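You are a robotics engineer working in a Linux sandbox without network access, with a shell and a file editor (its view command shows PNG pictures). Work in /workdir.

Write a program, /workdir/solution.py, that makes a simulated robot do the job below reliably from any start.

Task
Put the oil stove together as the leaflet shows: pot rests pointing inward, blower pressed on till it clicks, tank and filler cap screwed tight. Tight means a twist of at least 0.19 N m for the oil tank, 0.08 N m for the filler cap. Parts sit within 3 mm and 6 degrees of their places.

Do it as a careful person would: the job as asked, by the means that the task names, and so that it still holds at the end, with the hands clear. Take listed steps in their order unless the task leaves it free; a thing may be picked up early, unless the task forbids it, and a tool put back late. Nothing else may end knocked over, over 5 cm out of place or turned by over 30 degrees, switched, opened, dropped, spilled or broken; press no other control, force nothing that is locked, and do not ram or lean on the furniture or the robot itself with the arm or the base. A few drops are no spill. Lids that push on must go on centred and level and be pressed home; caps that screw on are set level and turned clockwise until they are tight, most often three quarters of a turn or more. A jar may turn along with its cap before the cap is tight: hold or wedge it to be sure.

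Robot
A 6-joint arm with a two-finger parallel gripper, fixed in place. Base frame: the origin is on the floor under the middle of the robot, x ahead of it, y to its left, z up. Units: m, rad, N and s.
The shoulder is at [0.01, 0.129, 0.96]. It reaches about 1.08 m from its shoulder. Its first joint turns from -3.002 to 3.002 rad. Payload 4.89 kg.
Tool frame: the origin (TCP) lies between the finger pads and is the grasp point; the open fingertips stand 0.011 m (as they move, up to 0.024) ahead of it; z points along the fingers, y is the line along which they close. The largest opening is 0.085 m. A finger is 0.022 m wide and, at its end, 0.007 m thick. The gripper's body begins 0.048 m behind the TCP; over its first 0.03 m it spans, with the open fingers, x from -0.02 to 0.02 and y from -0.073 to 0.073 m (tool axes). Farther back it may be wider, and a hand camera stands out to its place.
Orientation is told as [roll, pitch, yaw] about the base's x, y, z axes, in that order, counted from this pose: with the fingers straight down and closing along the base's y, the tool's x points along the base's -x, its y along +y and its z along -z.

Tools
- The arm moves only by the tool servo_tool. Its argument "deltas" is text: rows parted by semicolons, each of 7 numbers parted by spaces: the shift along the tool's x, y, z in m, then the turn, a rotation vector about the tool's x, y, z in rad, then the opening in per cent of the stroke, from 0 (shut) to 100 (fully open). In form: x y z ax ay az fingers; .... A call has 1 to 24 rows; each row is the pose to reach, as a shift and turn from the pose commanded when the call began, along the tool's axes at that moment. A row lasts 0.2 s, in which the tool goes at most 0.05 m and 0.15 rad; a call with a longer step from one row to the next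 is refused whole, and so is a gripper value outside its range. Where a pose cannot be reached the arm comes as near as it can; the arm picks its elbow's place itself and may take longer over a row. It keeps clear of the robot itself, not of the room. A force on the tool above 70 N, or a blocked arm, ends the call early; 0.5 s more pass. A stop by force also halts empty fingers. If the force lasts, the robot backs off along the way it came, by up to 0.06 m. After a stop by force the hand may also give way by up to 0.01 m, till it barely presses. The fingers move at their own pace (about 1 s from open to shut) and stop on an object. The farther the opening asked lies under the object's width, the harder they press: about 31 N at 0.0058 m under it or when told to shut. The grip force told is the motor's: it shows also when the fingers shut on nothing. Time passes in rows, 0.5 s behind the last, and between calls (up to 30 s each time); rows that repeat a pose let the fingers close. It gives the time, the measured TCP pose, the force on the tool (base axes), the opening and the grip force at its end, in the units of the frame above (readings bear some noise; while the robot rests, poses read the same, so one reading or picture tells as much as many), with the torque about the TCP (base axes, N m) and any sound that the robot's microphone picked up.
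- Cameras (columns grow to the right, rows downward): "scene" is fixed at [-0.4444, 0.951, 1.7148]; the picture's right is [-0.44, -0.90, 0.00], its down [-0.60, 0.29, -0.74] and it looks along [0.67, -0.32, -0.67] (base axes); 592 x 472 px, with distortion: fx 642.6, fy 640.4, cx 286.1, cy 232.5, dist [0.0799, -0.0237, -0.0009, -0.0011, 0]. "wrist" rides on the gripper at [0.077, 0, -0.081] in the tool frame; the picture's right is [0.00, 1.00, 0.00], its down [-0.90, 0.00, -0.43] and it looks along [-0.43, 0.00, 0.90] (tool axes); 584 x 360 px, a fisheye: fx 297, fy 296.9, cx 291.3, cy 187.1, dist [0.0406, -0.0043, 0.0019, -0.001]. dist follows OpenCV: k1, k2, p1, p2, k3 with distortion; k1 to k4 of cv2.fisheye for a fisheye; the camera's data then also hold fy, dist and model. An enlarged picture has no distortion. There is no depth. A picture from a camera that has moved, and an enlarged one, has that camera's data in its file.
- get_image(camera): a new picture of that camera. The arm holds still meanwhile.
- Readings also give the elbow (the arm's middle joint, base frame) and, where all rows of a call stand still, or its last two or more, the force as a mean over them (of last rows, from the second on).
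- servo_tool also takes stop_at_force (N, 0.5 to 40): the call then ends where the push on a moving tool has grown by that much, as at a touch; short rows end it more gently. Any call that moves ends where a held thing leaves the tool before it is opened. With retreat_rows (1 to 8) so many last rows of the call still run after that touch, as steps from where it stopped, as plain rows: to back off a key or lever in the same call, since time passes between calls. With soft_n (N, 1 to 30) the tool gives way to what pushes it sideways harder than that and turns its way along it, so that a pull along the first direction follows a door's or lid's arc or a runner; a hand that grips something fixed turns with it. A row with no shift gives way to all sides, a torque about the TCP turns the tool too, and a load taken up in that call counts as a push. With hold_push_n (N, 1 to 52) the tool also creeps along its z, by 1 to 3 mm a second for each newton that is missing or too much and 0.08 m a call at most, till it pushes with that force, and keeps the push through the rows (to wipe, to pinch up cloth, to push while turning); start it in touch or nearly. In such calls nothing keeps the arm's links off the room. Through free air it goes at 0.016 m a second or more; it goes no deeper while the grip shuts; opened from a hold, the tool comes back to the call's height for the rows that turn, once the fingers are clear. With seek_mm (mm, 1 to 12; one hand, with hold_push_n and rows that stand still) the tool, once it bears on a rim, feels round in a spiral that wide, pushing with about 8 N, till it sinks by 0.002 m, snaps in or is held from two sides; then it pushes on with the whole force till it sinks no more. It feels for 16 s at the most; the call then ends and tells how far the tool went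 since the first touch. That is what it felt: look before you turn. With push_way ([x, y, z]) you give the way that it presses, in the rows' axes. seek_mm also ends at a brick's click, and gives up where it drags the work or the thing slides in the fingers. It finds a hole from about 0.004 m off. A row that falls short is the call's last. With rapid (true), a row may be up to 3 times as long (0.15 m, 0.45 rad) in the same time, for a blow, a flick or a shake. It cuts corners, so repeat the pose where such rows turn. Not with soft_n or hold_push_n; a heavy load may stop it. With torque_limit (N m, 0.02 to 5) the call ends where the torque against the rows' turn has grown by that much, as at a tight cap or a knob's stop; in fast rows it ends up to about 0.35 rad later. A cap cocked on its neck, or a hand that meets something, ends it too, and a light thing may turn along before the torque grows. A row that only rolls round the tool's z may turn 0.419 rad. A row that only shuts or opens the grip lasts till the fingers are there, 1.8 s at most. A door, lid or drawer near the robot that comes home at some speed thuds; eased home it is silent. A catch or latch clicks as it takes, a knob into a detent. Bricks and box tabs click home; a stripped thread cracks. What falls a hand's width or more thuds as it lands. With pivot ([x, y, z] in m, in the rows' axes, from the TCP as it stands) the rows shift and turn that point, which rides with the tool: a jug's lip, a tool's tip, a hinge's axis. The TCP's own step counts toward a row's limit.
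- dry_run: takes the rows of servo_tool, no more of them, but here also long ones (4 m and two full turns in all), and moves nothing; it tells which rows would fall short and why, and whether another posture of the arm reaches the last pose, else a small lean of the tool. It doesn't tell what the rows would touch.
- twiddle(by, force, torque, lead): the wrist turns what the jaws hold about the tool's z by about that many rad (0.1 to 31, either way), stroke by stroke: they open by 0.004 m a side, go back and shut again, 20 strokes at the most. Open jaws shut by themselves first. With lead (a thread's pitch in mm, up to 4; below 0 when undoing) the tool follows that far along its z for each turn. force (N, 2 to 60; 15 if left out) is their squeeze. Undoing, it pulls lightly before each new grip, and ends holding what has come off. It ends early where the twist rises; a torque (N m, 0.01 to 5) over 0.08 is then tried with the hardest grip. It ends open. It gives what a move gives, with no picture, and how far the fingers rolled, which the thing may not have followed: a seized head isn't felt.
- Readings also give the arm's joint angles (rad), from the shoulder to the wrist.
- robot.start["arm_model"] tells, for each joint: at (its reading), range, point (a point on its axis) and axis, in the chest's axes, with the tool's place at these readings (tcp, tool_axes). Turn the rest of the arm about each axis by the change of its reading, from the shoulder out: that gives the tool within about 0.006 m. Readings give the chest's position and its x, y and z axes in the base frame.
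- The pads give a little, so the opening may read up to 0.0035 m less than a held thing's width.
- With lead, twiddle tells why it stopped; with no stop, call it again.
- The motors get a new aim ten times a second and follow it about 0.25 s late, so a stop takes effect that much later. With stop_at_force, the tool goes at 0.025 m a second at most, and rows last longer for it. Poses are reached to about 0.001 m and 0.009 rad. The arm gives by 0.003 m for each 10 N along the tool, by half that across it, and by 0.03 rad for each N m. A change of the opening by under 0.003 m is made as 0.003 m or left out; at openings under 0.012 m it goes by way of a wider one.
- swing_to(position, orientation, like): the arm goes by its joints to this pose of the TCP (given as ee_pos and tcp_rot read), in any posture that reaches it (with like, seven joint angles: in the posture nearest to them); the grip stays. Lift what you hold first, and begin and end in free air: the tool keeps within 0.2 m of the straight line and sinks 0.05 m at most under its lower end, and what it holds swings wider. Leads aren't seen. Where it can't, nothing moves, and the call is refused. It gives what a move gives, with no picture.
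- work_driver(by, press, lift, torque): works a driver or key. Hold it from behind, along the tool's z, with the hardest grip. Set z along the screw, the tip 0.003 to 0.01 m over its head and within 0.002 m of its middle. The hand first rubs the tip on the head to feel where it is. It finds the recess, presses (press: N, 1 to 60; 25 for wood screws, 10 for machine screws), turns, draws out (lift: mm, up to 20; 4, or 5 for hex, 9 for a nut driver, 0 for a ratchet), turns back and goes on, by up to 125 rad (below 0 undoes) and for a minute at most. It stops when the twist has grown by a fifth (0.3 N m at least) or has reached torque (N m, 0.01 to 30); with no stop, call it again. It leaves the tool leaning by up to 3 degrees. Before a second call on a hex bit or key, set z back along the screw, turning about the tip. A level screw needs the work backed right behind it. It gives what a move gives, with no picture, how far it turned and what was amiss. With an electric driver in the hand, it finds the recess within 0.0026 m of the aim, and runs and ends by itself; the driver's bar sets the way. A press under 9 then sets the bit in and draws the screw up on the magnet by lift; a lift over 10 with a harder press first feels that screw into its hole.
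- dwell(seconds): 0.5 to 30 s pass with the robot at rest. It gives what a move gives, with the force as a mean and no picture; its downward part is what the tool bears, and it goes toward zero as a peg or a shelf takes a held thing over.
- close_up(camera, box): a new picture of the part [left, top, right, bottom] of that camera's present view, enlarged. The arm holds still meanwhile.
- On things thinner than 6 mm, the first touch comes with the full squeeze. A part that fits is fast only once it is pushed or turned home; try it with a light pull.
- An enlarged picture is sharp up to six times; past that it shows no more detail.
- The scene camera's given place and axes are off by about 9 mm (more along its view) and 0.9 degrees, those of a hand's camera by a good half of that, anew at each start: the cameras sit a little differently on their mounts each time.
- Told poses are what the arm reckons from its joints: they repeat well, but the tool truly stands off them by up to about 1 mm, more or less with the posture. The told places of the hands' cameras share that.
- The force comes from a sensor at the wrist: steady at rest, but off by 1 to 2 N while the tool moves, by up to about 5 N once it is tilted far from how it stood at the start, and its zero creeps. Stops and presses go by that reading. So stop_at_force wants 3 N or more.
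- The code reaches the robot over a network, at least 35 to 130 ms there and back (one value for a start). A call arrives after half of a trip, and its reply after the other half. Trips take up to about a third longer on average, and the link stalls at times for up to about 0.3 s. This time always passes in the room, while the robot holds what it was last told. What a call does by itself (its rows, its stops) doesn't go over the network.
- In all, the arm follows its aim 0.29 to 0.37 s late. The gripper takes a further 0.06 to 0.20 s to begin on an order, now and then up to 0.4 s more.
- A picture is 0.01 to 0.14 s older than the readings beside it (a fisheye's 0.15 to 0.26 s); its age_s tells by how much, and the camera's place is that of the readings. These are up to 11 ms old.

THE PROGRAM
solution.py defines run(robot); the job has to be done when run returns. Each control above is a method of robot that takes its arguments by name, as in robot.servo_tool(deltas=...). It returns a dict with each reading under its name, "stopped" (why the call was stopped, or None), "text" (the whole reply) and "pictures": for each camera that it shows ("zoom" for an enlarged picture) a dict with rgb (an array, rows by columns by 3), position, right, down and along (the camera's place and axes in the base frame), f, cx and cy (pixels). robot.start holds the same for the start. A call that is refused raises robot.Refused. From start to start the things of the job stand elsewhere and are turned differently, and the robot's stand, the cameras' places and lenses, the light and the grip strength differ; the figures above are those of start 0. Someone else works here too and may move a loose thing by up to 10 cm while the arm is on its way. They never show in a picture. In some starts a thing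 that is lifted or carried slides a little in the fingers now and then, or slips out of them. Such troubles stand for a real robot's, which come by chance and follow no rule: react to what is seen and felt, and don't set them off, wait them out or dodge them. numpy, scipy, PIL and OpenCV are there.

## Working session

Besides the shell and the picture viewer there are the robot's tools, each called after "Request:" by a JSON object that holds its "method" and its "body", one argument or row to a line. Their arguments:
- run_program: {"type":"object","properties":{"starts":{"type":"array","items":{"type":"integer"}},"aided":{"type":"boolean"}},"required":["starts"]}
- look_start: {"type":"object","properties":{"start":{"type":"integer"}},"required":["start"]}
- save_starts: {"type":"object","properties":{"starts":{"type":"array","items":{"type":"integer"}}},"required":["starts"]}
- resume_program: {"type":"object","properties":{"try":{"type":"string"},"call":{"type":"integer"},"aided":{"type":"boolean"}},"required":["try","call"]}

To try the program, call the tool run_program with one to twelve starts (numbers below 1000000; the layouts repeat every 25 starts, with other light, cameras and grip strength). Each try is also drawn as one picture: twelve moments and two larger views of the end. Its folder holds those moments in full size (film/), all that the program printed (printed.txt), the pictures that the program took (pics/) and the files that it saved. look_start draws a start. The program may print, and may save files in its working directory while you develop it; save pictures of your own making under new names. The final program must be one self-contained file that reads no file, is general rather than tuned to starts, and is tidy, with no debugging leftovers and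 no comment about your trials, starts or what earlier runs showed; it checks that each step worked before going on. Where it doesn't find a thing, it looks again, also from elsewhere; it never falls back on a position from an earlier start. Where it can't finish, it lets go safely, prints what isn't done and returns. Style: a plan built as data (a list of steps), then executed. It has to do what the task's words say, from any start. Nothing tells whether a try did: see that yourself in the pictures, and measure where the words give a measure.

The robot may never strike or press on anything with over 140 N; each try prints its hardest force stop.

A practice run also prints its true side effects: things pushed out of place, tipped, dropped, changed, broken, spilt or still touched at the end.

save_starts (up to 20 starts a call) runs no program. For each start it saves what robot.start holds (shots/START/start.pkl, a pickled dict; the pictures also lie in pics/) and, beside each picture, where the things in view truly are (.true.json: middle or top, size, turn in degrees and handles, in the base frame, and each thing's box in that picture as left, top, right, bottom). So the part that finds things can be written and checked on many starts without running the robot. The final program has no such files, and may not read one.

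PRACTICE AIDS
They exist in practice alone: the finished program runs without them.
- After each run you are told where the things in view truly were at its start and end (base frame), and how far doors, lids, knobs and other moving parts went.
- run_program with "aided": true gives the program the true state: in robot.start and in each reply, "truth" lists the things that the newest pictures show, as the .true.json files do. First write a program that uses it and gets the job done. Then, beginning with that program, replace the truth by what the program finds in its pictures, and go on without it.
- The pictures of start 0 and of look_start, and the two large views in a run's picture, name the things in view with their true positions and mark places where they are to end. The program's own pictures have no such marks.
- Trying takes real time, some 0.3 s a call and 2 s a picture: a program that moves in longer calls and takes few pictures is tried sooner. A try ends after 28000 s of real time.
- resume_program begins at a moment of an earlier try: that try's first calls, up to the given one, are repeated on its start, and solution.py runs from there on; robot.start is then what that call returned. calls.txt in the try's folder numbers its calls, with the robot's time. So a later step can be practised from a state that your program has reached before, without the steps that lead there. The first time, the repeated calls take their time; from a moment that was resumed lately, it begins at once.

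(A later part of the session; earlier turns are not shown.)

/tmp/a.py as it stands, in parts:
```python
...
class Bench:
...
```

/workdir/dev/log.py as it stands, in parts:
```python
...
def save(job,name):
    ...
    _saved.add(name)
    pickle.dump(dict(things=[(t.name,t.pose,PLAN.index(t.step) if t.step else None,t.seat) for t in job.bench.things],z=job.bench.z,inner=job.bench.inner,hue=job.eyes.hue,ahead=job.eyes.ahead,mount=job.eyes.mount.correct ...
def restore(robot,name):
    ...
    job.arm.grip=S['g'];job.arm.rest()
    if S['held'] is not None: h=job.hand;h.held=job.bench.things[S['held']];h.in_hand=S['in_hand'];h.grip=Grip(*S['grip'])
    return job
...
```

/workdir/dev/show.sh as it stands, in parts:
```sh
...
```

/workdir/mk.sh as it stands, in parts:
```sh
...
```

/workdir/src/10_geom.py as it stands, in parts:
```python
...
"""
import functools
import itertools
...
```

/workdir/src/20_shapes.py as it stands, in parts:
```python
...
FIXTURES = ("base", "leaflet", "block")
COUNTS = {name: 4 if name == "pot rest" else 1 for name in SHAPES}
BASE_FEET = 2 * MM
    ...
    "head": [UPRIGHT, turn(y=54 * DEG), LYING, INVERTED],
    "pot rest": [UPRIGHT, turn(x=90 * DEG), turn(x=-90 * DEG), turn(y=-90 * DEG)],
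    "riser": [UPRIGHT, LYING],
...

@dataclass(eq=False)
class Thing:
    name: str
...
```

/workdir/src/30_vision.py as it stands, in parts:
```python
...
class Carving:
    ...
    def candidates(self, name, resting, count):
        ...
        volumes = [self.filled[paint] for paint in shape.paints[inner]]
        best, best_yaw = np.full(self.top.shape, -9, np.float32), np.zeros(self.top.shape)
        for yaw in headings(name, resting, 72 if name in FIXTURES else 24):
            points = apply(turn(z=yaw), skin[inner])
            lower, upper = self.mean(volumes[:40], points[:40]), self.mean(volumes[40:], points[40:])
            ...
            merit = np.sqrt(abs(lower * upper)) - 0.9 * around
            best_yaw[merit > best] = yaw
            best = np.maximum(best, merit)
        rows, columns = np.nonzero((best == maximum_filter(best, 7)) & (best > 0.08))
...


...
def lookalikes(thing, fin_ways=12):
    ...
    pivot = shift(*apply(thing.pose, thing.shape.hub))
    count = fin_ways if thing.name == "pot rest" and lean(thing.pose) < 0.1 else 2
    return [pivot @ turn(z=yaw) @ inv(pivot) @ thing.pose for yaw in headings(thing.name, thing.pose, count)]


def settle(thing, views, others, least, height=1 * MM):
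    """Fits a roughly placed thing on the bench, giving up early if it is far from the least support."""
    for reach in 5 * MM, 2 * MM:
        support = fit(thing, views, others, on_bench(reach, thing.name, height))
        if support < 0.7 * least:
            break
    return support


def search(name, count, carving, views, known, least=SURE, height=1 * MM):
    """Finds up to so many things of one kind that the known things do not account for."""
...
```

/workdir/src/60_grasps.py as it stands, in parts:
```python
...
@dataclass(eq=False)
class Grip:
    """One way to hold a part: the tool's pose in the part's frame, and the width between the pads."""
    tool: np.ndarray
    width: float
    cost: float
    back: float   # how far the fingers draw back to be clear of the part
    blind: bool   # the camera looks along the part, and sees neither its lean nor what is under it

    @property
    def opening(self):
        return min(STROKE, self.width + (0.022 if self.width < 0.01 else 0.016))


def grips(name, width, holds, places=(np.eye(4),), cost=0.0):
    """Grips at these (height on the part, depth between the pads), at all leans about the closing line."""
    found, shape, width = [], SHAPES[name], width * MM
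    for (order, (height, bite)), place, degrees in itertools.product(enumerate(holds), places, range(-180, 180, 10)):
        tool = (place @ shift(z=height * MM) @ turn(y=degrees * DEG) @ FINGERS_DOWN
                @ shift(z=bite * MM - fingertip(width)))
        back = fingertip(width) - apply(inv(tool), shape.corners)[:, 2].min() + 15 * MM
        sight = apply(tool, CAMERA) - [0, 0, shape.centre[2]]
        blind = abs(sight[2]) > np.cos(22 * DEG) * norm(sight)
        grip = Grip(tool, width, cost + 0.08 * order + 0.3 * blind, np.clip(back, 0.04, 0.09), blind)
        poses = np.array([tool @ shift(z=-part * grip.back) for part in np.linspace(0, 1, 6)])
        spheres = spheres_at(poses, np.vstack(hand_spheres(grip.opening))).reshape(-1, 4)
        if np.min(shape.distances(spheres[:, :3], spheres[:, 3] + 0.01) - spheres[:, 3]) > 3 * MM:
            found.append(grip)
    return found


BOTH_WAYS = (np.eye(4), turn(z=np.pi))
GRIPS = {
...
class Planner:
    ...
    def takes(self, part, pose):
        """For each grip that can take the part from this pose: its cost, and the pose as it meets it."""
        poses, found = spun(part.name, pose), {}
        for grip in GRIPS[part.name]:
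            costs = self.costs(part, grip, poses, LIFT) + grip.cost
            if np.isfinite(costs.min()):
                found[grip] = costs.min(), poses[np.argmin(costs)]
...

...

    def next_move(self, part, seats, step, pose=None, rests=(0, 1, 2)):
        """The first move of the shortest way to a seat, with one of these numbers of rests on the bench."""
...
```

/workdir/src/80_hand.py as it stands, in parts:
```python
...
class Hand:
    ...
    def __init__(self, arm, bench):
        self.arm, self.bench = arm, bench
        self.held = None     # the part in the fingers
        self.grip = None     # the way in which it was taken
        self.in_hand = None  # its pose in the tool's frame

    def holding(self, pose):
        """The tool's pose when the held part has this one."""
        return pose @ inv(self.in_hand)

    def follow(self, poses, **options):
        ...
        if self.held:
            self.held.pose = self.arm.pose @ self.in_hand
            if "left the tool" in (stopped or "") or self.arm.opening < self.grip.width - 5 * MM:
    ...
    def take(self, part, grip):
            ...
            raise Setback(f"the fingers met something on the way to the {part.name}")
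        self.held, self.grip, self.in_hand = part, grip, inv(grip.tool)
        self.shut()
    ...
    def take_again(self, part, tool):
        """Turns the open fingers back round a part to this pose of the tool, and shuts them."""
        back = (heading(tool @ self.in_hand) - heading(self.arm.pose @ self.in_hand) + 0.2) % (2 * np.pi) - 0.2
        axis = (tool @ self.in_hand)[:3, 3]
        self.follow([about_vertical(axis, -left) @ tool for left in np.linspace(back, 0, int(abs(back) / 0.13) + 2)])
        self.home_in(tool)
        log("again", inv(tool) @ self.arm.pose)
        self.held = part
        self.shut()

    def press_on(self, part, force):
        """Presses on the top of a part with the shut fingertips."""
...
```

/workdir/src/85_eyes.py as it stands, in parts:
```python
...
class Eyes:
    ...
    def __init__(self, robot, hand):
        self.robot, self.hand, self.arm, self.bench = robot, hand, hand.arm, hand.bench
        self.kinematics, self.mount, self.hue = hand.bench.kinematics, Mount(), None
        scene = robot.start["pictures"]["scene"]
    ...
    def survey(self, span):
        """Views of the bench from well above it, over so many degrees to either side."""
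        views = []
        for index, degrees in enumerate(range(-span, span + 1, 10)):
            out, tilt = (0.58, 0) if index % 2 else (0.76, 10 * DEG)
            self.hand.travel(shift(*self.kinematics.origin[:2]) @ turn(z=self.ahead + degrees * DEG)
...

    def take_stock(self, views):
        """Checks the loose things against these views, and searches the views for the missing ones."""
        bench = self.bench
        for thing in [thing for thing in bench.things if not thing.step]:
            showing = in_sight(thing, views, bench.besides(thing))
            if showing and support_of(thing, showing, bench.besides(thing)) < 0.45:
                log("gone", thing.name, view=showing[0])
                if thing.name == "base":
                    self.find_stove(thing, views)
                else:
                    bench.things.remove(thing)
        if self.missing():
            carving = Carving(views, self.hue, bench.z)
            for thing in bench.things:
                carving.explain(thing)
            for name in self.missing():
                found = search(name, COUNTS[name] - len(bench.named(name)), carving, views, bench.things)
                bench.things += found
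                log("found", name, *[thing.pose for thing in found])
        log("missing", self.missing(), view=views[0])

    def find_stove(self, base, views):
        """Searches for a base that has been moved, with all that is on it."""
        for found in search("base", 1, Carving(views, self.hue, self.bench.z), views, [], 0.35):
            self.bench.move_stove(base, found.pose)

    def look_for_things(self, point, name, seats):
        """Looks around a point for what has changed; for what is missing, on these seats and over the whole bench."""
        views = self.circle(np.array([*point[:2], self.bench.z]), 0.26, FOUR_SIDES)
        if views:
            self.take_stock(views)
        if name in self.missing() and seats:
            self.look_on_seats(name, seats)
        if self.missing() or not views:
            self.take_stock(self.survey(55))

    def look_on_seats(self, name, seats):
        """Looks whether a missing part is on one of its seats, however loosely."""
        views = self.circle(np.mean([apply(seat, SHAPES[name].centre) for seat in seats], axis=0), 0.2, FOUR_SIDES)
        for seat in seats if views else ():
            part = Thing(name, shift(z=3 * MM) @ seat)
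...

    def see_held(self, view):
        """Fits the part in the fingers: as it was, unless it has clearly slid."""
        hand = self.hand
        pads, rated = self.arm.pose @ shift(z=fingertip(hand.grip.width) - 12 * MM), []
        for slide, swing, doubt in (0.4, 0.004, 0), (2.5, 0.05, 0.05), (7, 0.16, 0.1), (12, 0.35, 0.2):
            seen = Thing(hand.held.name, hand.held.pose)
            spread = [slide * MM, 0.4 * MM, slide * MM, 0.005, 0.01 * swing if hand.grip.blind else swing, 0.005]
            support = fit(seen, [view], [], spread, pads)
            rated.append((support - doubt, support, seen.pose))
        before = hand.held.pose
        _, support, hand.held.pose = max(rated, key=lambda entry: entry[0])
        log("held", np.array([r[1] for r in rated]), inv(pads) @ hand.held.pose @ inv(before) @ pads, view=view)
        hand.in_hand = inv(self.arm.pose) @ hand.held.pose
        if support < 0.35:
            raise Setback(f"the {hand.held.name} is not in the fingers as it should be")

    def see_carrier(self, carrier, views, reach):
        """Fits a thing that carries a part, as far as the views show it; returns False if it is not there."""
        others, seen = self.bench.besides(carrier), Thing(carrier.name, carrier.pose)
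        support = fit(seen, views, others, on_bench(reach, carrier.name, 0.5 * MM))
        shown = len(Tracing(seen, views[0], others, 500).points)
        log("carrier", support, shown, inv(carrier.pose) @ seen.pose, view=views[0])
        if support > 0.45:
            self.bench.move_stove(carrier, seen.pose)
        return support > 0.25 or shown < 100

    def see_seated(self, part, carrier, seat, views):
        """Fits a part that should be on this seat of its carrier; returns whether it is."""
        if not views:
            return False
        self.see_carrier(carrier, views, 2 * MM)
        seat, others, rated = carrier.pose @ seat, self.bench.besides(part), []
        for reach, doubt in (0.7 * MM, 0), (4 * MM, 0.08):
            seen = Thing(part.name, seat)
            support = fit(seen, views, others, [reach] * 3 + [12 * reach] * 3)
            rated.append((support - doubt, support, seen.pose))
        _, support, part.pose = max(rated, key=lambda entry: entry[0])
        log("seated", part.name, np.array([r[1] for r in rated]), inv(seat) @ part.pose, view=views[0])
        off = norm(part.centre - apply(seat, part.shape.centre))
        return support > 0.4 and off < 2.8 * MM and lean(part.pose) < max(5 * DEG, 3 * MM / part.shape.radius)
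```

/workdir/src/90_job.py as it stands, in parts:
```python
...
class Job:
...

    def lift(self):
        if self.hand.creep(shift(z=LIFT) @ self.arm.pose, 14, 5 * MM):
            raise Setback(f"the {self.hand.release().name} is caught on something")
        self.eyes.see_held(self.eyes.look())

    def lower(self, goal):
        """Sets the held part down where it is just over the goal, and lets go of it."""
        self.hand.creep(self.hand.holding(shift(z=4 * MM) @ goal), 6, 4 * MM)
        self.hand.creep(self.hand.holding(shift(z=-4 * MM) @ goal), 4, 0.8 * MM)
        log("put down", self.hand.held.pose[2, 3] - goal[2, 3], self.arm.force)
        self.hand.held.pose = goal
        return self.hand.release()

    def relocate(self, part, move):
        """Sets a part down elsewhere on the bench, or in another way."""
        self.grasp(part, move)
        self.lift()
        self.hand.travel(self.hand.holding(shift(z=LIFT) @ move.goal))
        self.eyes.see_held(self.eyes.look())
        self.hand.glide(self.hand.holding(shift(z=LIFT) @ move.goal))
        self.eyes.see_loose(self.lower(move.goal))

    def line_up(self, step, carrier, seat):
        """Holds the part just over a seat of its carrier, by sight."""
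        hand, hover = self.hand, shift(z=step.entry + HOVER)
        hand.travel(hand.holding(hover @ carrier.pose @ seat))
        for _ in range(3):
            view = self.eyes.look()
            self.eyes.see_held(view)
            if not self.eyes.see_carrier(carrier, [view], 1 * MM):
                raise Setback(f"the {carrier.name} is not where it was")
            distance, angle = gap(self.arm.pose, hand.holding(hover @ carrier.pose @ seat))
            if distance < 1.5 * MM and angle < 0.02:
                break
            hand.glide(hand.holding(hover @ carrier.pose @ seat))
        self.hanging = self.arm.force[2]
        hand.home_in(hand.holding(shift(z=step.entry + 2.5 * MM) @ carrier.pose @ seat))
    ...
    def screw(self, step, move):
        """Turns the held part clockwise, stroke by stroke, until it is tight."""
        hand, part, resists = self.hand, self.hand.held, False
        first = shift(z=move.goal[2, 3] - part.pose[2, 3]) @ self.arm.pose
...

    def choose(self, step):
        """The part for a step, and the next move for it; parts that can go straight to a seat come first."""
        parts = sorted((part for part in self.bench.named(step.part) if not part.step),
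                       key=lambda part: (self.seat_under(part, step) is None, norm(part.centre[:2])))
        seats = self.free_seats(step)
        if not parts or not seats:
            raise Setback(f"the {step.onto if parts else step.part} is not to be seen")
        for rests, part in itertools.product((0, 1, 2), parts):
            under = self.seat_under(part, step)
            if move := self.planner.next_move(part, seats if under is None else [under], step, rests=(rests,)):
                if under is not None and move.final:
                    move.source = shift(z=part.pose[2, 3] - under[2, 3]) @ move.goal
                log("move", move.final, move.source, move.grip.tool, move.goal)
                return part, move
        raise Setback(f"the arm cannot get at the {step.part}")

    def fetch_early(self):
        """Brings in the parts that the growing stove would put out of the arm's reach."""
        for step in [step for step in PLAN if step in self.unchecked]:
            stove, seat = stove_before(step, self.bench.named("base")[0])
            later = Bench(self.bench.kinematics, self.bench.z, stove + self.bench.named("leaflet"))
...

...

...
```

```bash
cd /workdir && cp -r src src_030 && PYTHONPATH=dev python3 - <<'E'
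from sub import *
# shapes
sub('20_shapes.py','turn(x=-90 * DEG), turn(y=-90 * DEG)],','turn(x=-90 * DEG), turn(y=-90 * DEG), turn(y=64 * DEG)],')
sub('20_shapes.py','COUNTS = {','REVERSIBLE = ("riser", "sleeve")  # both of their ends are alike\nCOUNTS = {')
# vision
sub('30_vision.py','''        best, best_yaw = np.full(self.top.shape, -9, np.float32), np.zeros(self.top.shape)
''','''        best, best_yaw = np.full(self.top.shape, -9, np.float32), np.zeros(self.top.shape)
        bearings = np.arctan2(*(np.indices(self.top.shape) * self.CELL + self.low[::-1, None, None]))
''')
sub('30_vision.py','''            best_yaw[merit > best] = yaw
''','''            if name == "leaflet":  # it is set up to face the robot
                merit[np.cos(bearings - yaw) < 0.75] = 0
            best_yaw[merit > best] = yaw
''')
sub('30_vision.py','''    count = fin_ways if thing.name == "pot rest" and lean(thing.pose) < 0.1 else 2
''','''    count = fin_ways if thing.name == "pot rest" and lean(thing.pose) < 0.1 else 1 if thing.name == "leaflet" else 2
''')
sub('30_vision.py','''    for reach in 5 * MM, 2 * MM:
        support = fit(thing, views, others, on_bench(reach, thing.name, height))
        if support < 0.7 * least:
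            break
    return support
''','''    for reach in [20 * MM] * (thing.name == "leaflet") + [5 * MM, 2 * MM]:
        support = fit(thing, views, others, on_bench(reach, thing.name, height))
        if support < 0.7 * least:
            break
    return support


def settle_leaning(thing, views, others, bench_z):
    """Fits a roughly placed part that may lean on something, or lie on top of it."""
    for reach in 14 * MM, 8 * MM, 4 * MM, 2 * MM:
        support = fit(thing, views, others, [reach] * 3 + [25 * reach] * 3)
    return support if apply(thing.pose, thing.shape.corners)[:, 2].min() > bench_z - 3 * MM else 0.0
''')
between('30_vision.py','def search(',None,'''def search(name, count, carving, views, known, least=SURE, height=1 * MM, leaning=False):
    """Finds up to so many things of one kind that the known things do not account for."""
    rated = []
    for resting in RESTING[name]:
        tries = 4 if resting is not UPRIGHT else count + 3 if name == "pot rest" else 10 + 10 * is_round(name)
        for merit, place in carving.candidates(name, resting, min(tries, 3) if leaning else tries):
            for pose in lookalikes(Thing(name, place), 4 if leaning else 12):
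                thing = Thing(name, pose)
                nearest = best_views(thing, views)
                support = (settle_leaning(thing, nearest, known, carving.bench_z) if leaning
                           else settle(thing, nearest, known, least, height))
                rated.append((support + 0.5 * merit, support, thing))
    chosen = []
    for rating, support, thing in sorted(rated, key=lambda entry: -entry[0]):
        if len(chosen) < count and support > least and not any(overlap(other, thing) for other in known + chosen):
            chosen.append(thing)
            carving.explain(thing)
    return chosen
''')
# grasps
between('60_grasps.py','@dataclass(eq=False)\nclass Grip','BOTH_WAYS =','''class Grip:
    """One way to hold a part: the tool's pose in the part's frame, and the width between the pads."""

    def __init__(self, name, tool, width, cost=0.0):
        shape = SHAPES[name]
        self.tool, self.width = tool, width
        self.opening = min(STROKE, width + (0.022 if width < 0.01 else 0.016))
        # How far the fingers draw back to be clear of the part.
        self.back = np.clip(fingertip(width) - apply(inv(tool), shape.corners)[:, 2].min() + 15 * MM, 0.04, 0.09)
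        # Whether the camera looks along the part, and sees neither its lean nor what is under it.
        sight = apply(tool, CAMERA) - [0, 0, shape.centre[2]]
        self.blind = abs(sight[2]) > np.cos(22 * DEG) * norm(sight)
        self.cost = cost + 0.3 * self.blind


def grips(name, width, holds, places=(np.eye(4),), cost=0.0):
    """Grips at these (height on the part, depth between the pads), at all leans about the closing line."""
    found, width = [], width * MM
    for (order, (height, bite)), place, degrees in itertools.product(enumerate(holds), places, range(-180, 180, 10)):
        tool = (place @ shift(z=height * MM) @ turn(y=degrees * DEG) @ FINGERS_DOWN
                @ shift(z=bite * MM - fingertip(width)))
        grip = Grip(name, tool, width, cost + 0.08 * order)
        poses = np.array([tool @ shift(z=-part * grip.back) for part in np.linspace(0, 1, 6)])
        spheres = spheres_at(poses, np.vstack(hand_spheres(grip.opening))).reshape(-1, 4)
        if np.min(SHAPES[name].distances(spheres[:, :3], spheres[:, 3] + 0.01) - spheres[:, 3]) > 3 * MM:
            found.append(grip)
    return found


''')
sub('60_grasps.py','''        poses, found = spun(part.name, pose), {}
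''','''        poses, found = spun(part.name, pose), {}
        if part.name in REVERSIBLE and lean(pose) > 0.2:
            poses = np.vstack([poses, poses @ shift(*2 * part.shape.centre) @ INVERTED])
''')
between('60_grasps.py','    def next_move(',None,'''    def next_move(self, part, takes, seats, step, rests=(0, 1, 2)):
        """The first move of the shortest way to a seat, with one of these numbers of rests on the bench."""
        for count in rests if takes else ():
            if count == 0 and (move := self.seating(part, takes, seats, step)):
                return move
            for goals in self.resting_places(part, count == 1) if count else ():
                move = self.best_move(part, takes, goals, LIFT, False)
                if move and self.next_move(part, self.takes(part, move.goal), seats, step, (count - 1,)):
                    return move
        return None

    def way_down(self, part, grip, source):
        """A move that gets a held part back onto the bench: where it came from if that is near, else anywhere."""
        near = [source[None]] if gap(source, part.pose)[0] < 2 * LIFT else []
        for goals in itertools.chain(near, self.resting_places(part, True), self.resting_places(part, False),
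                                     [source[None]]):
            if move := self.best_move(part, {grip: (0.0, source)}, goals, LIFT, False):
                return move
        raise Setback(f"there is no place to set the {part.name} down")
''')
# hand
sub('80_hand.py','''        self.held = None     # the part in the fingers
        self.grip = None     # the way in which it was taken
        self.in_hand = None  # its pose in the tool's frame

    def holding(self, pose):
        """The tool's pose when the held part has this one."""
        return pose @ inv(self.in_hand)
''','''        self.held = None  # the part in the fingers
        self.grip = None  # the way in which it lies there

    def holding(self, pose):
        """The tool's pose when the held part has this one."""
        return pose @ self.grip.tool
''')
sub('80_hand.py','self.held.pose = self.arm.pose @ self.in_hand','self.held.pose = self.arm.pose @ inv(self.grip.tool)')
sub('80_hand.py','self.held, self.grip, self.in_hand = part, grip, inv(grip.tool)','self.held, self.grip = part, grip')
sub('80_hand.py','''        back = (heading(tool @ self.in_hand) - heading(self.arm.pose @ self.in_hand) + 0.2) % (2 * np.pi) - 0.2
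        axis = (tool @ self.in_hand)[:3, 3]
''','''        first, now = tool @ inv(self.grip.tool), self.arm.pose @ inv(self.grip.tool)
        axis, back = first[:3, 3], (heading(first) - heading(now) + 0.2) % (2 * np.pi) - 0.2
''')
sub('80_hand.py','''        self.held = part
        self.shut()
''','''        self.held = part
        self.shut()
        return back
''')
sub('80_hand.py','''to this pose of the tool, and shuts them."""''','''to this pose of the tool and shuts them; returns the angle."""''')
# eyes
between('85_eyes.py','    def see_held(','    def see_seated(','''    def see_held(self, view):
        """Fits the part in the fingers: as it was, unless it has clearly slid or swung."""
        part, grip = self.hand.held, self.hand.grip
        pads = self.arm.pose @ shift(z=fingertip(grip.width) - 12 * MM)

        def guess(slide, swing, droop=0):
            seen = Thing(part.name, pads @ turn(y=droop * DEG) @ inv(pads) @ part.pose)
            for share in (1, 0.3) if slide > 5 else (1,):
                spread = [slide * MM, 0.4 * MM, slide * MM, 0.005, 0.01 * swing if grip.blind else swing, 0.005]
                support = fit(seen, [view], [], share * np.array(spread), pads)
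            slid, swung = gap(inv(part.pose) @ pads, inv(seen.pose) @ pads)
            doubt = (slide > 1) * min(0.04 + 4 * slid + 0.7 * swung, 0.2)
            return support - doubt, support, seen.pose

        rated = [guess(0.4, 0.004), guess(2.5, 0.05), guess(7, 0.16), guess(12, 0.25)]
        if max(entry[1] for entry in rated) < 0.65:
            rated += [guess(7, 0.16, side * droop) for droop in (15, 30, 45, 60) for side in (1, -1)]
        before = part.pose
        _, support, pose = max(rated, key=lambda entry: entry[0])
        if support > 0.35:
            part.pose, self.hand.grip = pose, Grip(part.name, inv(pose) @ self.arm.pose, grip.width)
        log("held", np.array([r[1] for r in rated]), inv(pads) @ pose @ inv(before) @ pads, view=view)
        if support <= 0.35:
            raise Setback(f"the {part.name} is not in the fingers as it should be")

    def see_carrier(self, carrier, views):
        """Fits a thing that carries a part, as far as the views show it; returns False if it is not there."""
        others, rated = self.bench.besides(carrier), []
        for reach, swivel, doubt in (1 * MM, 0, 0), (4 * MM, 1, 0.08), (12 * MM, 1, 0.2):
            seen = Thing(carrier.name, carrier.pose)
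            spread = on_bench(reach, carrier.name, 0.5 * MM) * [1, 1, 1, 1, 1, swivel + 0.1]
            support = fit(seen, views, others, spread)
            rated.append((support - doubt, support, seen))
        _, support, seen = max(rated, key=lambda entry: entry[0])
        shown = len(Tracing(seen, views[0], others, 500).points)
        log("carrier", np.array([r[1] for r in rated]), shown, inv(carrier.pose) @ seen.pose, view=views[0])
        if support > 0.45:
            self.bench.move_stove(carrier, seen.pose)
        return support > 0.3 or shown < 100

''')
sub('85_eyes.py','self.see_carrier(carrier, views, 2 * MM)','self.see_carrier(carrier, views)')
sub('85_eyes.py','''        views = []
        for index, degrees in enumerate(range(-span, span + 1, 10)):
''','''        views, self.surveys = [], self.surveys + 1
        for index, degrees in enumerate(range(-span, span + 1, 10), self.surveys):
''')
sub('85_eyes.py','''"""Views of the bench from well above it, over so many degrees to either side."""''','''"""Views of the bench from well above it, over so many degrees to either side; other ones each time."""''')
sub('85_eyes.py','out, tilt = (0.58, 0) if index % 2 else (0.76, 10 * DEG)','out, tilt = (0.76, 10 * DEG) if index % 2 else (0.58, 0)')
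sub('85_eyes.py','self.kinematics, self.mount, self.hue = hand.bench.kinematics, Mount(), None','self.kinematics, self.mount, self.hue, self.surveys = hand.bench.kinematics, Mount(), None, 0')
between('85_eyes.py','    def take_stock(','    def look_on_seats(','''    def take_stock(self, views):
        """Checks the loose things against these views, and searches the views for the missing ones."""
        bench = self.bench
        for thing in [thing for thing in bench.things if not thing.step]:
            seen, others = Thing(thing.name, thing.pose), bench.besides(thing)
            showing = in_sight(thing, views, others)
            if not showing:
                continue
            support = support_of(thing, showing, others)
            if thing.name == "base" and settle(seen, showing, others, SURE, 0.5 * MM) > max(support, 0.45):
                bench.move_stove(thing, seen.pose)
            elif support < 0.45:
                log("gone", thing.name, view=showing[0])
                if thing.name == "base":
                    self.find_stove(thing, views)
                else:
                    bench.things.remove(thing)
        self.find_missing(views)

    def find_missing(self, views, leaning=False):
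        bench = self.bench
        if self.missing():
            carving = Carving(views, self.hue, bench.z)
            for thing in bench.things:
                carving.explain(thing)
            for name in self.missing():
                found = search(name, COUNTS[name] - len(bench.named(name)), carving, views, bench.things,
                               SURE + 0.1 * leaning, leaning=leaning and name not in FIXTURES)
                bench.things += found
                log("found", name, leaning, *[thing.pose for thing in found])
        log("missing", self.missing(), view=views[0])

    def find_stove(self, base, views):
        """Searches for a base that has been moved, with all that is on it."""
        for found in search("base", 1, Carving(views, self.hue, self.bench.z), views, [], 0.35):
            self.bench.move_stove(base, found.pose)

    def look_for_things(self, point, name, seats):
        """Looks around a point for what has changed; for what is missing, on these seats and over the whole bench."""
        views = self.circle(np.array([*point[:2], self.bench.z]), 0.26, FOUR_SIDES)
        if views:
            self.take_stock(views)
        if name in self.missing() and seats:
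            self.look_on_seats(name, seats)
        if self.missing() or not views:
            views += self.survey(55)
            self.take_stock(views)
            self.find_missing(views, leaning=True)

''')
# job
between('90_job.py','    def lift(self):','    def line_up(','''    def lift(self):
        """Raises the held part until all of it is off the bench; a part that is held by one end swings down."""
        hand = self.hand
        for _ in range(6):
            if hand.creep(self.bench.kinematics.within_reach(shift(z=LIFT) @ self.arm.pose), 14, 5 * MM):
                raise Setback(f"the {hand.release().name} is caught on something")
            self.eyes.see_held(self.eyes.look())
            if apply(hand.held.pose, hand.held.shape.corners)[:, 2].min() > self.bench.z + LIFT / 2:
                return

    def pick_up(self, part, move, step, seats):
        """Takes a part off the bench; returns its move, planned anew if it has shifted in the fingers."""
        self.grasp(part, move)
        self.lift()
        slid, swung = gap(move.grip.tool, self.hand.grip.tool)
        if slid > 8 * MM or swung > 8 * DEG:
            takes = {self.hand.grip: (0.0, move.source)}
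            move = (self.planner.next_move(part, takes, seats, step, (0, 1, 2) if step is self.step else (1, 2))
                    or self.planner.way_down(part, self.hand.grip, move.source))
            log("replanned", move.final, move.grip.tool, move.goal)
        return move

    def set_down(self, goal):
        """Carries the held part to a pose on the bench, and lets go of it there."""
        hand = self.hand
        hand.travel(hand.holding(shift(z=LIFT) @ goal))
        with contextlib.suppress(Setback):
            self.eyes.see_held(self.eyes.look())
        hand.glide(hand.holding(shift(z=LIFT) @ goal))
        hand.creep(hand.holding(shift(z=4 * MM) @ goal), 6, 4 * MM)
        hand.creep(hand.holding(shift(z=-4 * MM) @ goal), 4, 0.8 * MM)
        log("put down", hand.held.pose[2, 3] - goal[2, 3], self.arm.force)
        hand.held.pose = goal
        return hand.release()

''')
sub('10_geom.py','import functools','import contextlib\nimport functools')
sub('90_job.py','self.eyes.see_carrier(carrier, [view], 1 * MM)','self.eyes.see_carrier(carrier, [view])')
between('90_job.py','        hand, part, resists = self.hand','    # Steps','''        hand, part, resists, turned = self.hand, self.hand.held, False, 0.0
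        first = shift(z=move.goal[2, 3] - part.pose[2, 3]) @ self.arm.pose
        while turned < MOST_TURNS * 2 * np.pi:
            if not resists:
                resists = hand.wring(move.stroke, 1.5 * step.twist)
                if not turned and not hand.pull_holds(self.hanging):
                    raise Setback(f"the thread of the {part.name} has not taken")
                hand.open()
            elif hand.tighten(move.stroke, 1.6 * step.twist + 0.06) > 1.3 * step.twist + 0.04:
                hand.glide(self.arm.pose @ shift(z=-hand.grip.back))
                return
            else:
                resists = False
            turned += max(hand.take_again(part, first), 1.0)
        raise Setback(f"the {part.name} does not get tight")

''')
between('90_job.py','    def choose(','    def persist(','''    def choose(self, step):
        """The part for a step and its next move: the farthest of those that need the fewest rests on their way."""
        parts = sorted((part for part in self.bench.named(step.part) if not part.step),
                       key=lambda part: (self.seat_under(part, step) is None, -norm(part.centre[:2])))
        seats = self.free_seats(step)
        if not parts or not seats:
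            raise Setback(f"the {step.onto if parts else step.part} is not to be seen")
        for rests, part in itertools.product((0, 1, 2), parts):
            under, takes = self.seat_under(part, step), self.planner.takes(part, part.pose)
            if move := self.planner.next_move(part, takes, seats if under is None else [under], step, (rests,)):
                if under is not None and move.final:
                    move.source = shift(z=part.pose[2, 3] - under[2, 3]) @ move.goal
                log("move", move.final, move.source, move.grip.tool, move.goal)
                return part, move
        raise Setback(f"the arm cannot get at the {step.part}")

    def fetch_early(self):
        """Brings in the parts that the growing stove would put out of the arm's reach."""
        for step in [step for step in PLAN if step in self.unchecked]:
            stove, seat = stove_before(step, self.bench.named("base")[0])
            later = Bench(self.bench.kinematics, self.bench.z, stove + self.bench.named("leaflet"))
            remote = [part for part in self.bench.named(step.part)
                      if not part.step and not Planner(later).takes(part, part.pose)]
            for part in remote:
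                log("remote", part.name)
                if move := self.planner.next_move(part, self.planner.takes(part, part.pose), [seat], step, (1, 2)):
                    self.eyes.see_loose(self.set_down(self.pick_up(part, move, step, [seat], (1, 2)).goal))
            if not remote:
                self.unchecked.remove(step)

    def fetch(self, step):
        """Gets a part into the hand in a way that suits its seat; returns the move that is left to make."""
        for _ in range(4):
            part, move = self.choose(step)
            if move.final and self.seat_under(part, step) is not None:
                self.grasp(part, move)
                return move
            move = self.pick_up(part, move, step, self.free_seats(step), (0, 1, 2))
            if move.final:
                return move
            self.eyes.see_loose(self.set_down(move.goal))
        raise Setback(f"the {step.part} cannot be taken in a way that suits its seat")

    def attempt(self, step):
        self.fetch_early()
        move = self.fetch(step)
        part, carrier = self.hand.held, self.bench.named(step.onto)[0]
        seat = inv(carrier.pose) @ move.goal
        if self.seat_under(part, step) is None:
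            self.bring_to_seat(step, carrier, seat)
        elif not step.twist:
            self.insert(step, move.goal, seek=True)
        if step.press:
            self.press(step)
        elif step.twist:
            self.screw(step, move)
        else:
            self.hand.release()
        if not (self.eyes.see_seated(part, carrier, seat, [self.eyes.look()])
                or self.eyes.see_seated(part, carrier, seat, self.eyes.circle(part.centre, 0.16, FOUR_SIDES))):
            raise Setback(f"the {part.name} does not sit right")
        part.step, part.seat = step, seat

    def let_go(self, step):
        """Leaves a held part on its seat or on the bench, and draws the hand back."""
        hand = self.hand
        if hand.held and self.seat_under(hand.held, step) is not None:
            hand.release()
        elif hand.held:
            self.set_down(self.planner.way_down(hand.held, hand.grip, self.source).goal)
        hand.withdraw()
        self.arm.set_grip(STROKE)

''')
sub('90_job.py','def pick_up(self, part, move, step, seats):','def pick_up(self, part, move, step, seats, rests):')
sub('90_job.py','(0, 1, 2) if step is self.step else (1, 2))','rests)')
E
python3 - <<'E'
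s=open('/workdir/dev/log.py').read()
s=s.replace("in_hand=h.in_hand,grip=g and (g.tool,g.width,g.cost,g.back,g.blind)","grip=g and (g.tool,g.width)")
s=s.replace("h.in_hand=S['in_hand'];h.grip=Grip(*S['grip'])","h.grip=Grip(h.held.name,*S['grip'][:2])")
open('/workdir/dev/log.py','w').write(s)
E
(python3 tp.py $(seq 0 12) > tp_a.txt 2>&1 &) ; python3 tp.py $(seq 13 24) > tp_b.txt 2>&1; sleep 25; cat tp_a.txt tp_b.txt | cut -c1-200
```

```text
0 True ri0>0| he0>0| sl30>30| po0>0| po0>0| po0>0| po0>0| bl40>50, bl0>0| ta33>60, ta0>0(315)| ca0>0(315)| 1426 42s
1 True po40>40, ri0>0| he0>0| sl30>30| po10>10| po0>0| po0>0| po0>0| bl0>0, bl52>40| ta50>40, ta0>0(315)| ca0>0(315)| 1590 46s
2 True ri0>0| he0>0| sl0>0| po30>30| po0>0| po0>0| po0>0| bl60>30| ta10>18, ta52>40, ta0>0(315)| ca10>10(165)| 1344 31s
3 True ri0>0| he0>0| sl0>0| po10>10| po0>0| po0>0| po0>0| bl50>40| ta60>30(270)| ca0>0(315)| 1254 22s
4 True ri10>10| he0>0| sl0>0| po10>10| po0>0| po0>0| po0>0| bl42>50| ta60>30(285)| ca0>0(315)| 1227 17s
5 True ri0>0| he0>0| sl0>0| po20>20| po0>0| po0>0| po0>0| bl33>60| ta61>30(285)| ca0>0(315)| 1233 17s
6 True ri0>0| he10>10| sl0>0| po10>10| po0>0| po0>0| po0>0| bl33>60| ta61>30(119)| ca0>0(315)| 1216 27s
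7 True ri10>10| he0>0| sl10>10| po0>0| po0>0| po0>0| po0>0| bl33>60| ta41>60, ta0>0(315)| ca0>0(315)| 1380 20s
8 True ri0>0| he0>0| sl0>0| po0>0| po0>0| po0>0| po0>0| bl30>60, bl10>10| ta61>30(285)| ca10>10(315)| 1318 19s
9 True ri0>0| he0>0| sl0>0| po0>0| po0>0| po0>0| po0>0| bl60>30| ta60>30(300)| ca10>10(315)| 1251 24s
10 True ri0>0| he0>0| sl0>0| po0>0| po0>0| po0>0| po0>0| bl33>60| ta60>30(300)| ca0>0(315)| 1295 25s
13 True ri0>0| he0>0| sl30>30| po0>0| po0>0| po0>0| po0>0| bl15>0, bl52>40| ta40>50, ta0>0(315)| ca0>0(315)| 1387 48s
14 True ri10>10| he0>0| sl0>0| po0>0| po0>0| po0>0| po0>0| bl60>30| ta50>40, ta0>0(315)| ca0>0(315)| 1321 26s
15 True ri20>20| he0>0| sl10>10| po0>0| po0>0| po0>0| po40>40, po0>0| bl50>40| ta30>60, ta0>0(315)| ca0>0(315)| 1437 22s
16 True ri0>0| he0>0| sl0>0| po0>0| po0>0| po0>0| po40>40, po0>0| bl60>30| ta61>30(119)| ca0>0(315)| 1271 21s
17 True ri10>10| he0>0| sl0>0| po0>0| po0>0| po0>0| po60>30| bl50>40| ta60>30(300)| ca0>0(300)| 1238 12s
18 True ri0>0| he0>0| sl0>0| po0>0| po0>0| po0>0| po0>0| bl33>60| ta61>30(135)| ca20>20(105)| 1136 24s
19 True ri0>0| he0>0| sl0>0| po30>30| po0>0| po0>0| po0>0| bl60>30| ta33>60, ta10>10(165)| ca10>10(150)| 1210 27s
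20 True ri0>0| he0>0| sl0>0| po0>0| po0>0| po0>0| po0>0| bl40>50| ta60>30(239)| ca0>0(315)| 1266 17s
21 True ri0>0| he20>20| sl0>0| po20>20| po0>0| po0>0| po0>0| bl33>60| ta40>50, ta0>0(315)| ca0>0(315)| 1303 23s
22 True ri10>10| he0>0| sl30>30| po0>0| po10>10| po0>0| po0>0| bl52>40| ta40>50, ta0>0(315)| ca0>0(315)| 1370 22s
23 True ri0>0| he0>0| sl0>0| po30>30| po0>0| po0>0| po0>0| bl40>50| ta61>30(270)| ca0>0(315)| 1281 16s
24 True ri0>0| he0>0| sl0>0| po0>0| po0>0| po0>0| po0>0| bl61>30| ta60>30(195)| ca0>0(315)| 1165 20s
```

```bash
cd /workdir && tail -n 2 tp_a.txt | cut -c1-200; cat > t16.py <<'E'
exec(open('dev/held.py').read())
def log(*a,view=None): print(*[x.round(2) if isinstance(x,np.ndarray) and x.ndim==1 else (x[:3,3]*1000).round(1).tolist()+(rotation_vector(x)/DEG).round(1).tolist() if isinstance(x,np.ndarray) else x for x in a])
for d in RUNS:
    S,m,T=state(d,0);V=views_of(d,S,m,0.085);ks=sorted(V);out=[]
    for n in (9,15):
        views=[V[k] for k in ks[:n]];c=Carving(views,S['hue'],S['z']);c.explain(T[0])
        f=search('leaflet',1,c,views,T[:1]);out+=[(f[0].pose[:2,3].round(3),round(heading(f[0].pose)/DEG)) if f else None]
    print(d[-7:],out)
d='runs/030_start65'
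S,m,T=state(d,6);V=views_of(d,S,m,0.085);t=times(d);t0=steps(d)[6]
ks=[k for k in V if t[k]>t0];T=[x for x in T if x.step or x.name!='pot rest']
for views in ([V[k] for k in ks[5:9]],[V[k] for k in ks[5:9]+ks[13:25]]):
  for leaning in (0,1):
    t1=time.time();c=Carving(views,S['hue'],S['z']);[c.explain(x) for x in T]
    if leaning: RESTING['pot rest']=RESTING['pot rest'][:4]
    f=search('pot rest',1,c,views,T,.55+.1*leaning,leaning=leaning);log(leaning,*[x.pose for x in f],[support_of(x,best_views(x,views),T) for x in f],time.time()-t1)
    RESTING['pot rest']=RESTING['pot rest'][:4]+[turn(y=64*DEG)]
E
python3 t16.py; dev/show.sh 030_start54 '== flame' 22 200 | cut -c1-200
```

```text
10 True ri0>0| he0>0| sl0>0| po0>0| po0>0| po0>0| po0>0| bl33>60| ta60>30(300)| ca0>0(315)| 1295 25s
11 True ri0>0| he0>0| sl0>0| po50>50| po0>0| po0>0| po0>0| bl50>40| ta50>40, ta0>0(315)| ca0>0(315)| 1363 28s
start27 [(array([0.687, 0.73 ]), 48), (array([0.687, 0.73 ]), 48)]
start37 [(array([ 0.843, -0.458]), -35), (array([ 0.843, -0.457]), -35)]
start43 [(array([0.75 , 0.699]), 44), (array([0.75 , 0.699]), 44)]
start44 [(array([0.747, 0.676]), 45), (array([0.747, 0.675]), 45)]
start50 [(array([0.701, 0.695]), 47), (array([0.701, 0.695]), 47)]
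start53 [(array([0.689, 0.65 ]), 58), (array([0.689, 0.65 ]), 58)]
start54 [(array([0.772, 0.626]), 47), (array([0.772, 0.625]), 47)]
start56 [(array([0.73 , 0.684]), 43), (array([0.73 , 0.684]), 43)]
start58 [(array([0.662, 0.822]), 49), (array([0.662, 0.823]), 49)]
start61 [(array([0.737, 0.79 ]), 48), (array([0.736, 0.789]), 47)]
start63 [(array([0.803, 0.687]), 40), (array([0.803, 0.687]), 40)]
start65 [(array([0.793, 0.624]), 41), (array([0.792, 0.623]), 41)]
0 [675.0, 311.9, 746.3, 32.1, 58.3, -51.3] [0.6682764887809753] 5.854834079742432
1 [] 9.474291563034058
0 [674.8, 312.0, 746.3, 32.0, 58.3, -51.3] [0.6619174480438232] 16.655391454696655
1 [] 13.42756199836731
== flame sleeve into the bowl : 233.8
move True <169.0 706.3 740.0 mm -0.1 0.0 75.7 deg> <0.0 43.5 112.8 mm 0.0 180.0 0.0 deg> <579.9 467.0 771.0 mm 0.0 0.1 31.0 deg>
loose 0.6828 <0.1 0.3 -1.1 mm 0.1 -0.0 -0.1 deg> #21
held [0.924 0.923 0.922 0.922] <0.3 0.4 0.4 mm -0.9 -0.3 0.2 deg> #22
lost <196.8 700.9 877.3 mm 0.8 0.3 72.7 deg> stopped in row 9: the held thing left the tool; the commanded pose is now the measured one 0 heard: thud
!! flame sleeve into the bowl: the sleeve slipped out of the fingers
found sleeve <91.3 764.4 783.4 mm -103.4 38.8 103.3 deg>
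missing [] #23
move False <91.3 764.4 783.4 mm -32.2 -85.8 -32.2 deg> <7.9 43.5 0.3 mm 0.0 -30.0 0.0 deg> <178.0 732.3 783.9 mm -11.8 -89.4 -11.8 deg>
loose 0.7558 <0.3 -0.4 0.6 mm -0.2 -0.1 -0.0 deg> #24
held [0.241 0.235 0.466 0.438] <-4.6 -0.4 -0.3 mm 0.2 -18.5 -0.0 deg> #25
held [0.0694 0.13 0.198 0.18] <-1.9 0.5 -2.3 mm -0.3 -24.6 -0.0 deg> #26
!! flame sleeve into the bowl: the sleeve is not in the fingers as it should be
!! flame sleeve into the bowl: a pose is out of reach
!! flame sleeve into the bowl: a pose is out of reach
!! flame sleeve into the bowl: a pose is out of reach
!! flame sleeve into the bowl: a pose is out of reach
!! flame sleeve into the bowl: a pose is out of reach
!! flame sleeve into the bowl: a pose is out of reach
```

```bash
cd /workdir && awk '$2>248 && $2<254' runs/030_start54/calls.txt | cut -c1-60; awk '$2>379 && $2<386' runs/030_start65/calls.txt | cut -c1-60
cat > dev/e7.py <<'E'

def run(robot):
    global TRIES;TRIES=3
    RUN,I=@ARGS@
    job=restore(robot,'/workdir/runs/%s/state%d.pkl'%(RUN,I))
    job.unchecked=set();step=PLAN[I]
    for p in job.bench.named(step.part):
        if not p.step: job.bench.things.remove(p)
    point=job.arm.pose[:3,3];job.let_go(step)
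    job.eyes.look_for_things(point,step.part,job.free_seats(step))
    print(job.do(step))
E
sed "s/@ARGS@/'030_start54',2/" dev/e7.py > dev/e.py; ./mk.sh dev/log.py dev/e.py
```

```text
130 248.2 s dwell
131 248.3 s close_up
132 251.2 s servo_tool
133 252.5 s servo_tool
201 380.7 s servo_tool
202 381.8 s dwell
203 381.9 s close_up
204 383.6 s servo_tool
205 385.5 s servo_tool
```

Request:
{"method": "resume_program", "body": {
  "try": "030_start54",
  "call": 132
}}

```text
start 54: the program ran to its end; ended at 326 s after 42 calls; force stops 0; side effects: none; picture: runs/031_start54/film.png
truly, at the start (base frame, m): stove base middle [0.581, 0.467, 0.791], turned -44.0 degrees; air riser middle [0.378, 0.891, 0.775], turned -38.0 degrees; brass burner head middle [0.34, 0.652, 0.753], turned -131.0 degrees; flame sleeve middle [0.169, 0.707, 0.794], turned 67.0 degrees; pot rest middle [0.771, 0.339, 0.795], turned 53.0 degrees; pot rest middle [0.712, 0.61, 0.795], turned -53.0 degrees; pot rest middle [0.935, 0.39, 0.795], turned -112.0 degrees; pot rest middle [0.555, 0.248, 0.795], turned 56.0 degrees; battery blower middle [0.408, 0.758, 0.767], turned 128.0 degrees; oil tank middle [0.297, 0.508, 0.768], turned -58.0 degrees; filler cap middle [0.854, 0.191, 0.747], turned 35.0 degrees
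truly, at the end (base frame, m): stove base middle [0.581, 0.467, 0.791], turned -44.0 degrees; air riser middle [0.581, 0.468, 0.807], turned -77.0 degrees; brass burner head middle [0.582, 0.468, 0.842], turned -149.0 degrees; flame sleeve middle [0.581, 0.468, 0.826], turned 105.0 degrees; pot rest middle [0.771, 0.339, 0.795], turned 53.0 degrees; pot rest middle [0.712, 0.61, 0.795], turned -53.0 degrees; pot rest middle [0.935, 0.39, 0.795], turned -112.0 degrees; pot rest middle [0.555, 0.248, 0.795], turned 56.0 degrees; battery blower middle [0.408, 0.758, 0.767], turned 128.0 degrees; oil tank middle [0.297, 0.508, 0.768], turned -58.0 degrees; filler cap middle [0.854, 0.191, 0.747], turned 35.0 degrees; leaflet middle [0.839, 0.696, 0.873], turned -43.0 degrees; pot rest block middle [0.783, 0.274, 0.758], turned 45.0 degrees
True
```

```bash
cd /workdir && cut -c1-200 runs/031_start54/log.txt; sed "s/@ARGS@/'030_start65',6/" dev/e7.py > dev/e.py; ./mk.sh dev/log.py dev/e.py; python3 mont.py v/m.jpg 4 .6 runs/031_start54/o00[2-9].jpg
```

```text
found sleeve False <9.9 835.5 783.3 mm 32.2 85.7 -32.2 deg>
missing [] #1
== flame sleeve into the bowl : 275.0
move True <9.9 835.5 783.3 mm 32.2 85.7 -32.2 deg> <-8.4 43.5 110.6 mm 0.0 150.0 0.0 deg> <579.9 467.0 771.0 mm 0.0 0.1 31.0 deg>
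confirm sleeve [0.806 0.693]
loose 0.8057 <0.1 -0.0 -0.3 mm 0.1 -0.2 0.0 deg> #2
gripped 0.0048 0.0024
held [0.239 0.227 0.782 0.706] <0.4 -0.6 -2.1 mm 0.7 -16.8 -0.2 deg> #3
held [0.327 0.849 0.85 0.849] <0.2 0.5 -0.4 mm 0.1 -3.7 -0.1 deg> #4
replanned True <-3.0 43.5 109.8 mm 0.2 170.5 1.1 deg> <579.9 467.0 771.0 mm 0.0 0.1 31.0 deg>
held [0.903 0.902 0.898 0.898] <0.8 0.5 0.2 mm -0.3 -0.0 0.3 deg> #5
carrier [0.845 0.846 0.844] 211 <0.1 0.2 -0.2 mm 0.0 -0.0 0.0 deg> #6
held [0.882 0.888 0.885 0.884] <0.3 0.2 0.0 mm -0.0 0.0 -0.0 deg> #7
carrier [0.83 0.829 0.83] 318 <-0.1 -0.0 -0.0 mm 0.0 -0.0 -0.0 deg> #8
inserted <0.2 0.0 -0.2 mm 0.1 -0.0 -0.2 deg> [0.1 -0.7 -1.2]
carrier [0.777 0.771 0.776] 235 <0.1 0.0 0.1 mm 0.0 0.0 -0.0 deg> #9
seated sleeve [0.923 0.926] <0.2 0.0 0.2 mm -0.0 -0.0 0.3 deg> #10
!! True
```

View /workdir/v/m.jpg

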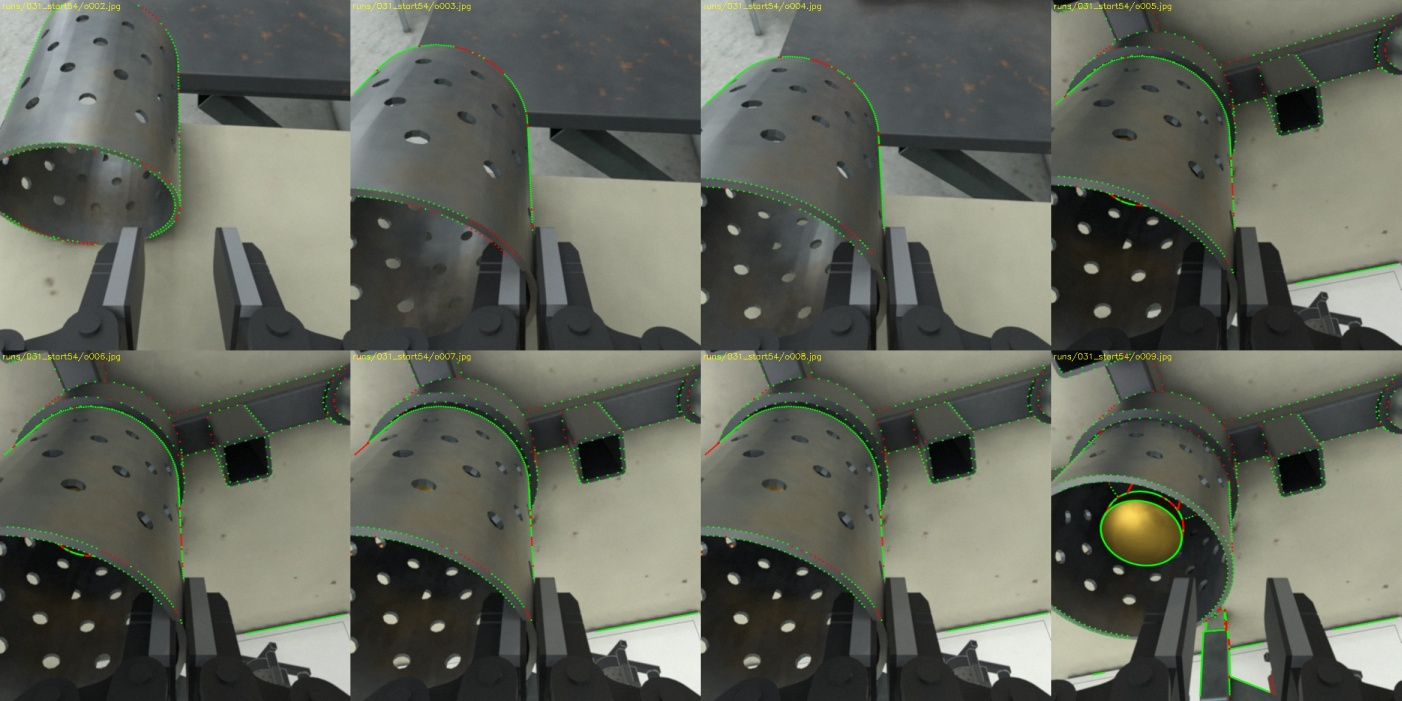

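Request:
{"method": "resume_program", "body": {
  "try": "030_start65",
  "call": 203
}}

```text
start 65: the program ran to its end; ended at 459 s after 41 calls; force stops 0; side effects: none; picture: runs/032_start65/film.png
truly, at the start (base frame, m): stove base middle [0.626, 0.55, 0.791], turned -40.0 degrees; air riser middle [0.552, 0.862, 0.775], turned 55.0 degrees; brass burner head middle [0.241, 0.774, 0.753], turned 14.0 degrees; flame sleeve middle [0.416, 0.891, 0.794], turned -56.0 degrees; pot rest middle [0.726, 0.282, 0.795], turned 76.0 degrees; pot rest middle [0.987, 0.252, 0.795], turned 98.0 degrees; pot rest middle [0.579, 0.321, 0.795], turned 12.0 degrees; pot rest middle [0.847, 0.396, 0.795], turned 157.0 degrees; battery blower middle [0.474, 0.44, 0.767], turned 145.0 degrees; oil tank middle [0.434, 0.742, 0.768], turned -132.0 degrees; filler cap middle [0.781, 0.102, 0.747], turned 115.0 degrees; pot rest block middle [0.853, 0.274, 0.758], turned 45.0 degrees
truly, at the end (base frame, m): stove base middle [0.626, 0.55, 0.791], turned -40.0 degrees; brass burner head middle [0.627, 0.55, 0.842], turned -23.0 degrees; flame sleeve middle [0.626, 0.55, 0.826], turned -109.0 degrees; pot rest middle [0.586, 0.503, 0.852], turned -130.0 degrees; pot rest middle [0.674, 0.511, 0.852], turned -40.0 degrees; pot rest middle [0.667, 0.598, 0.852], turned 50.0 degrees; pot rest middle [0.579, 0.591, 0.852], turned 140.0 degrees; battery blower middle [0.474, 0.44, 0.767], turned 145.0 degrees; oil tank middle [0.434, 0.742, 0.768], turned -132.0 degrees; filler cap middle [0.781, 0.102, 0.747], turned 115.0 degrees; leaflet middle [0.865, 0.686, 0.873], turned -49.0 degrees; pot rest block middle [0.853, 0.274, 0.758], turned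 45.0 degrees
True
```

```bash
cd /workdir && ./mk.sh dev/log.py
```

```text
(no output)
```

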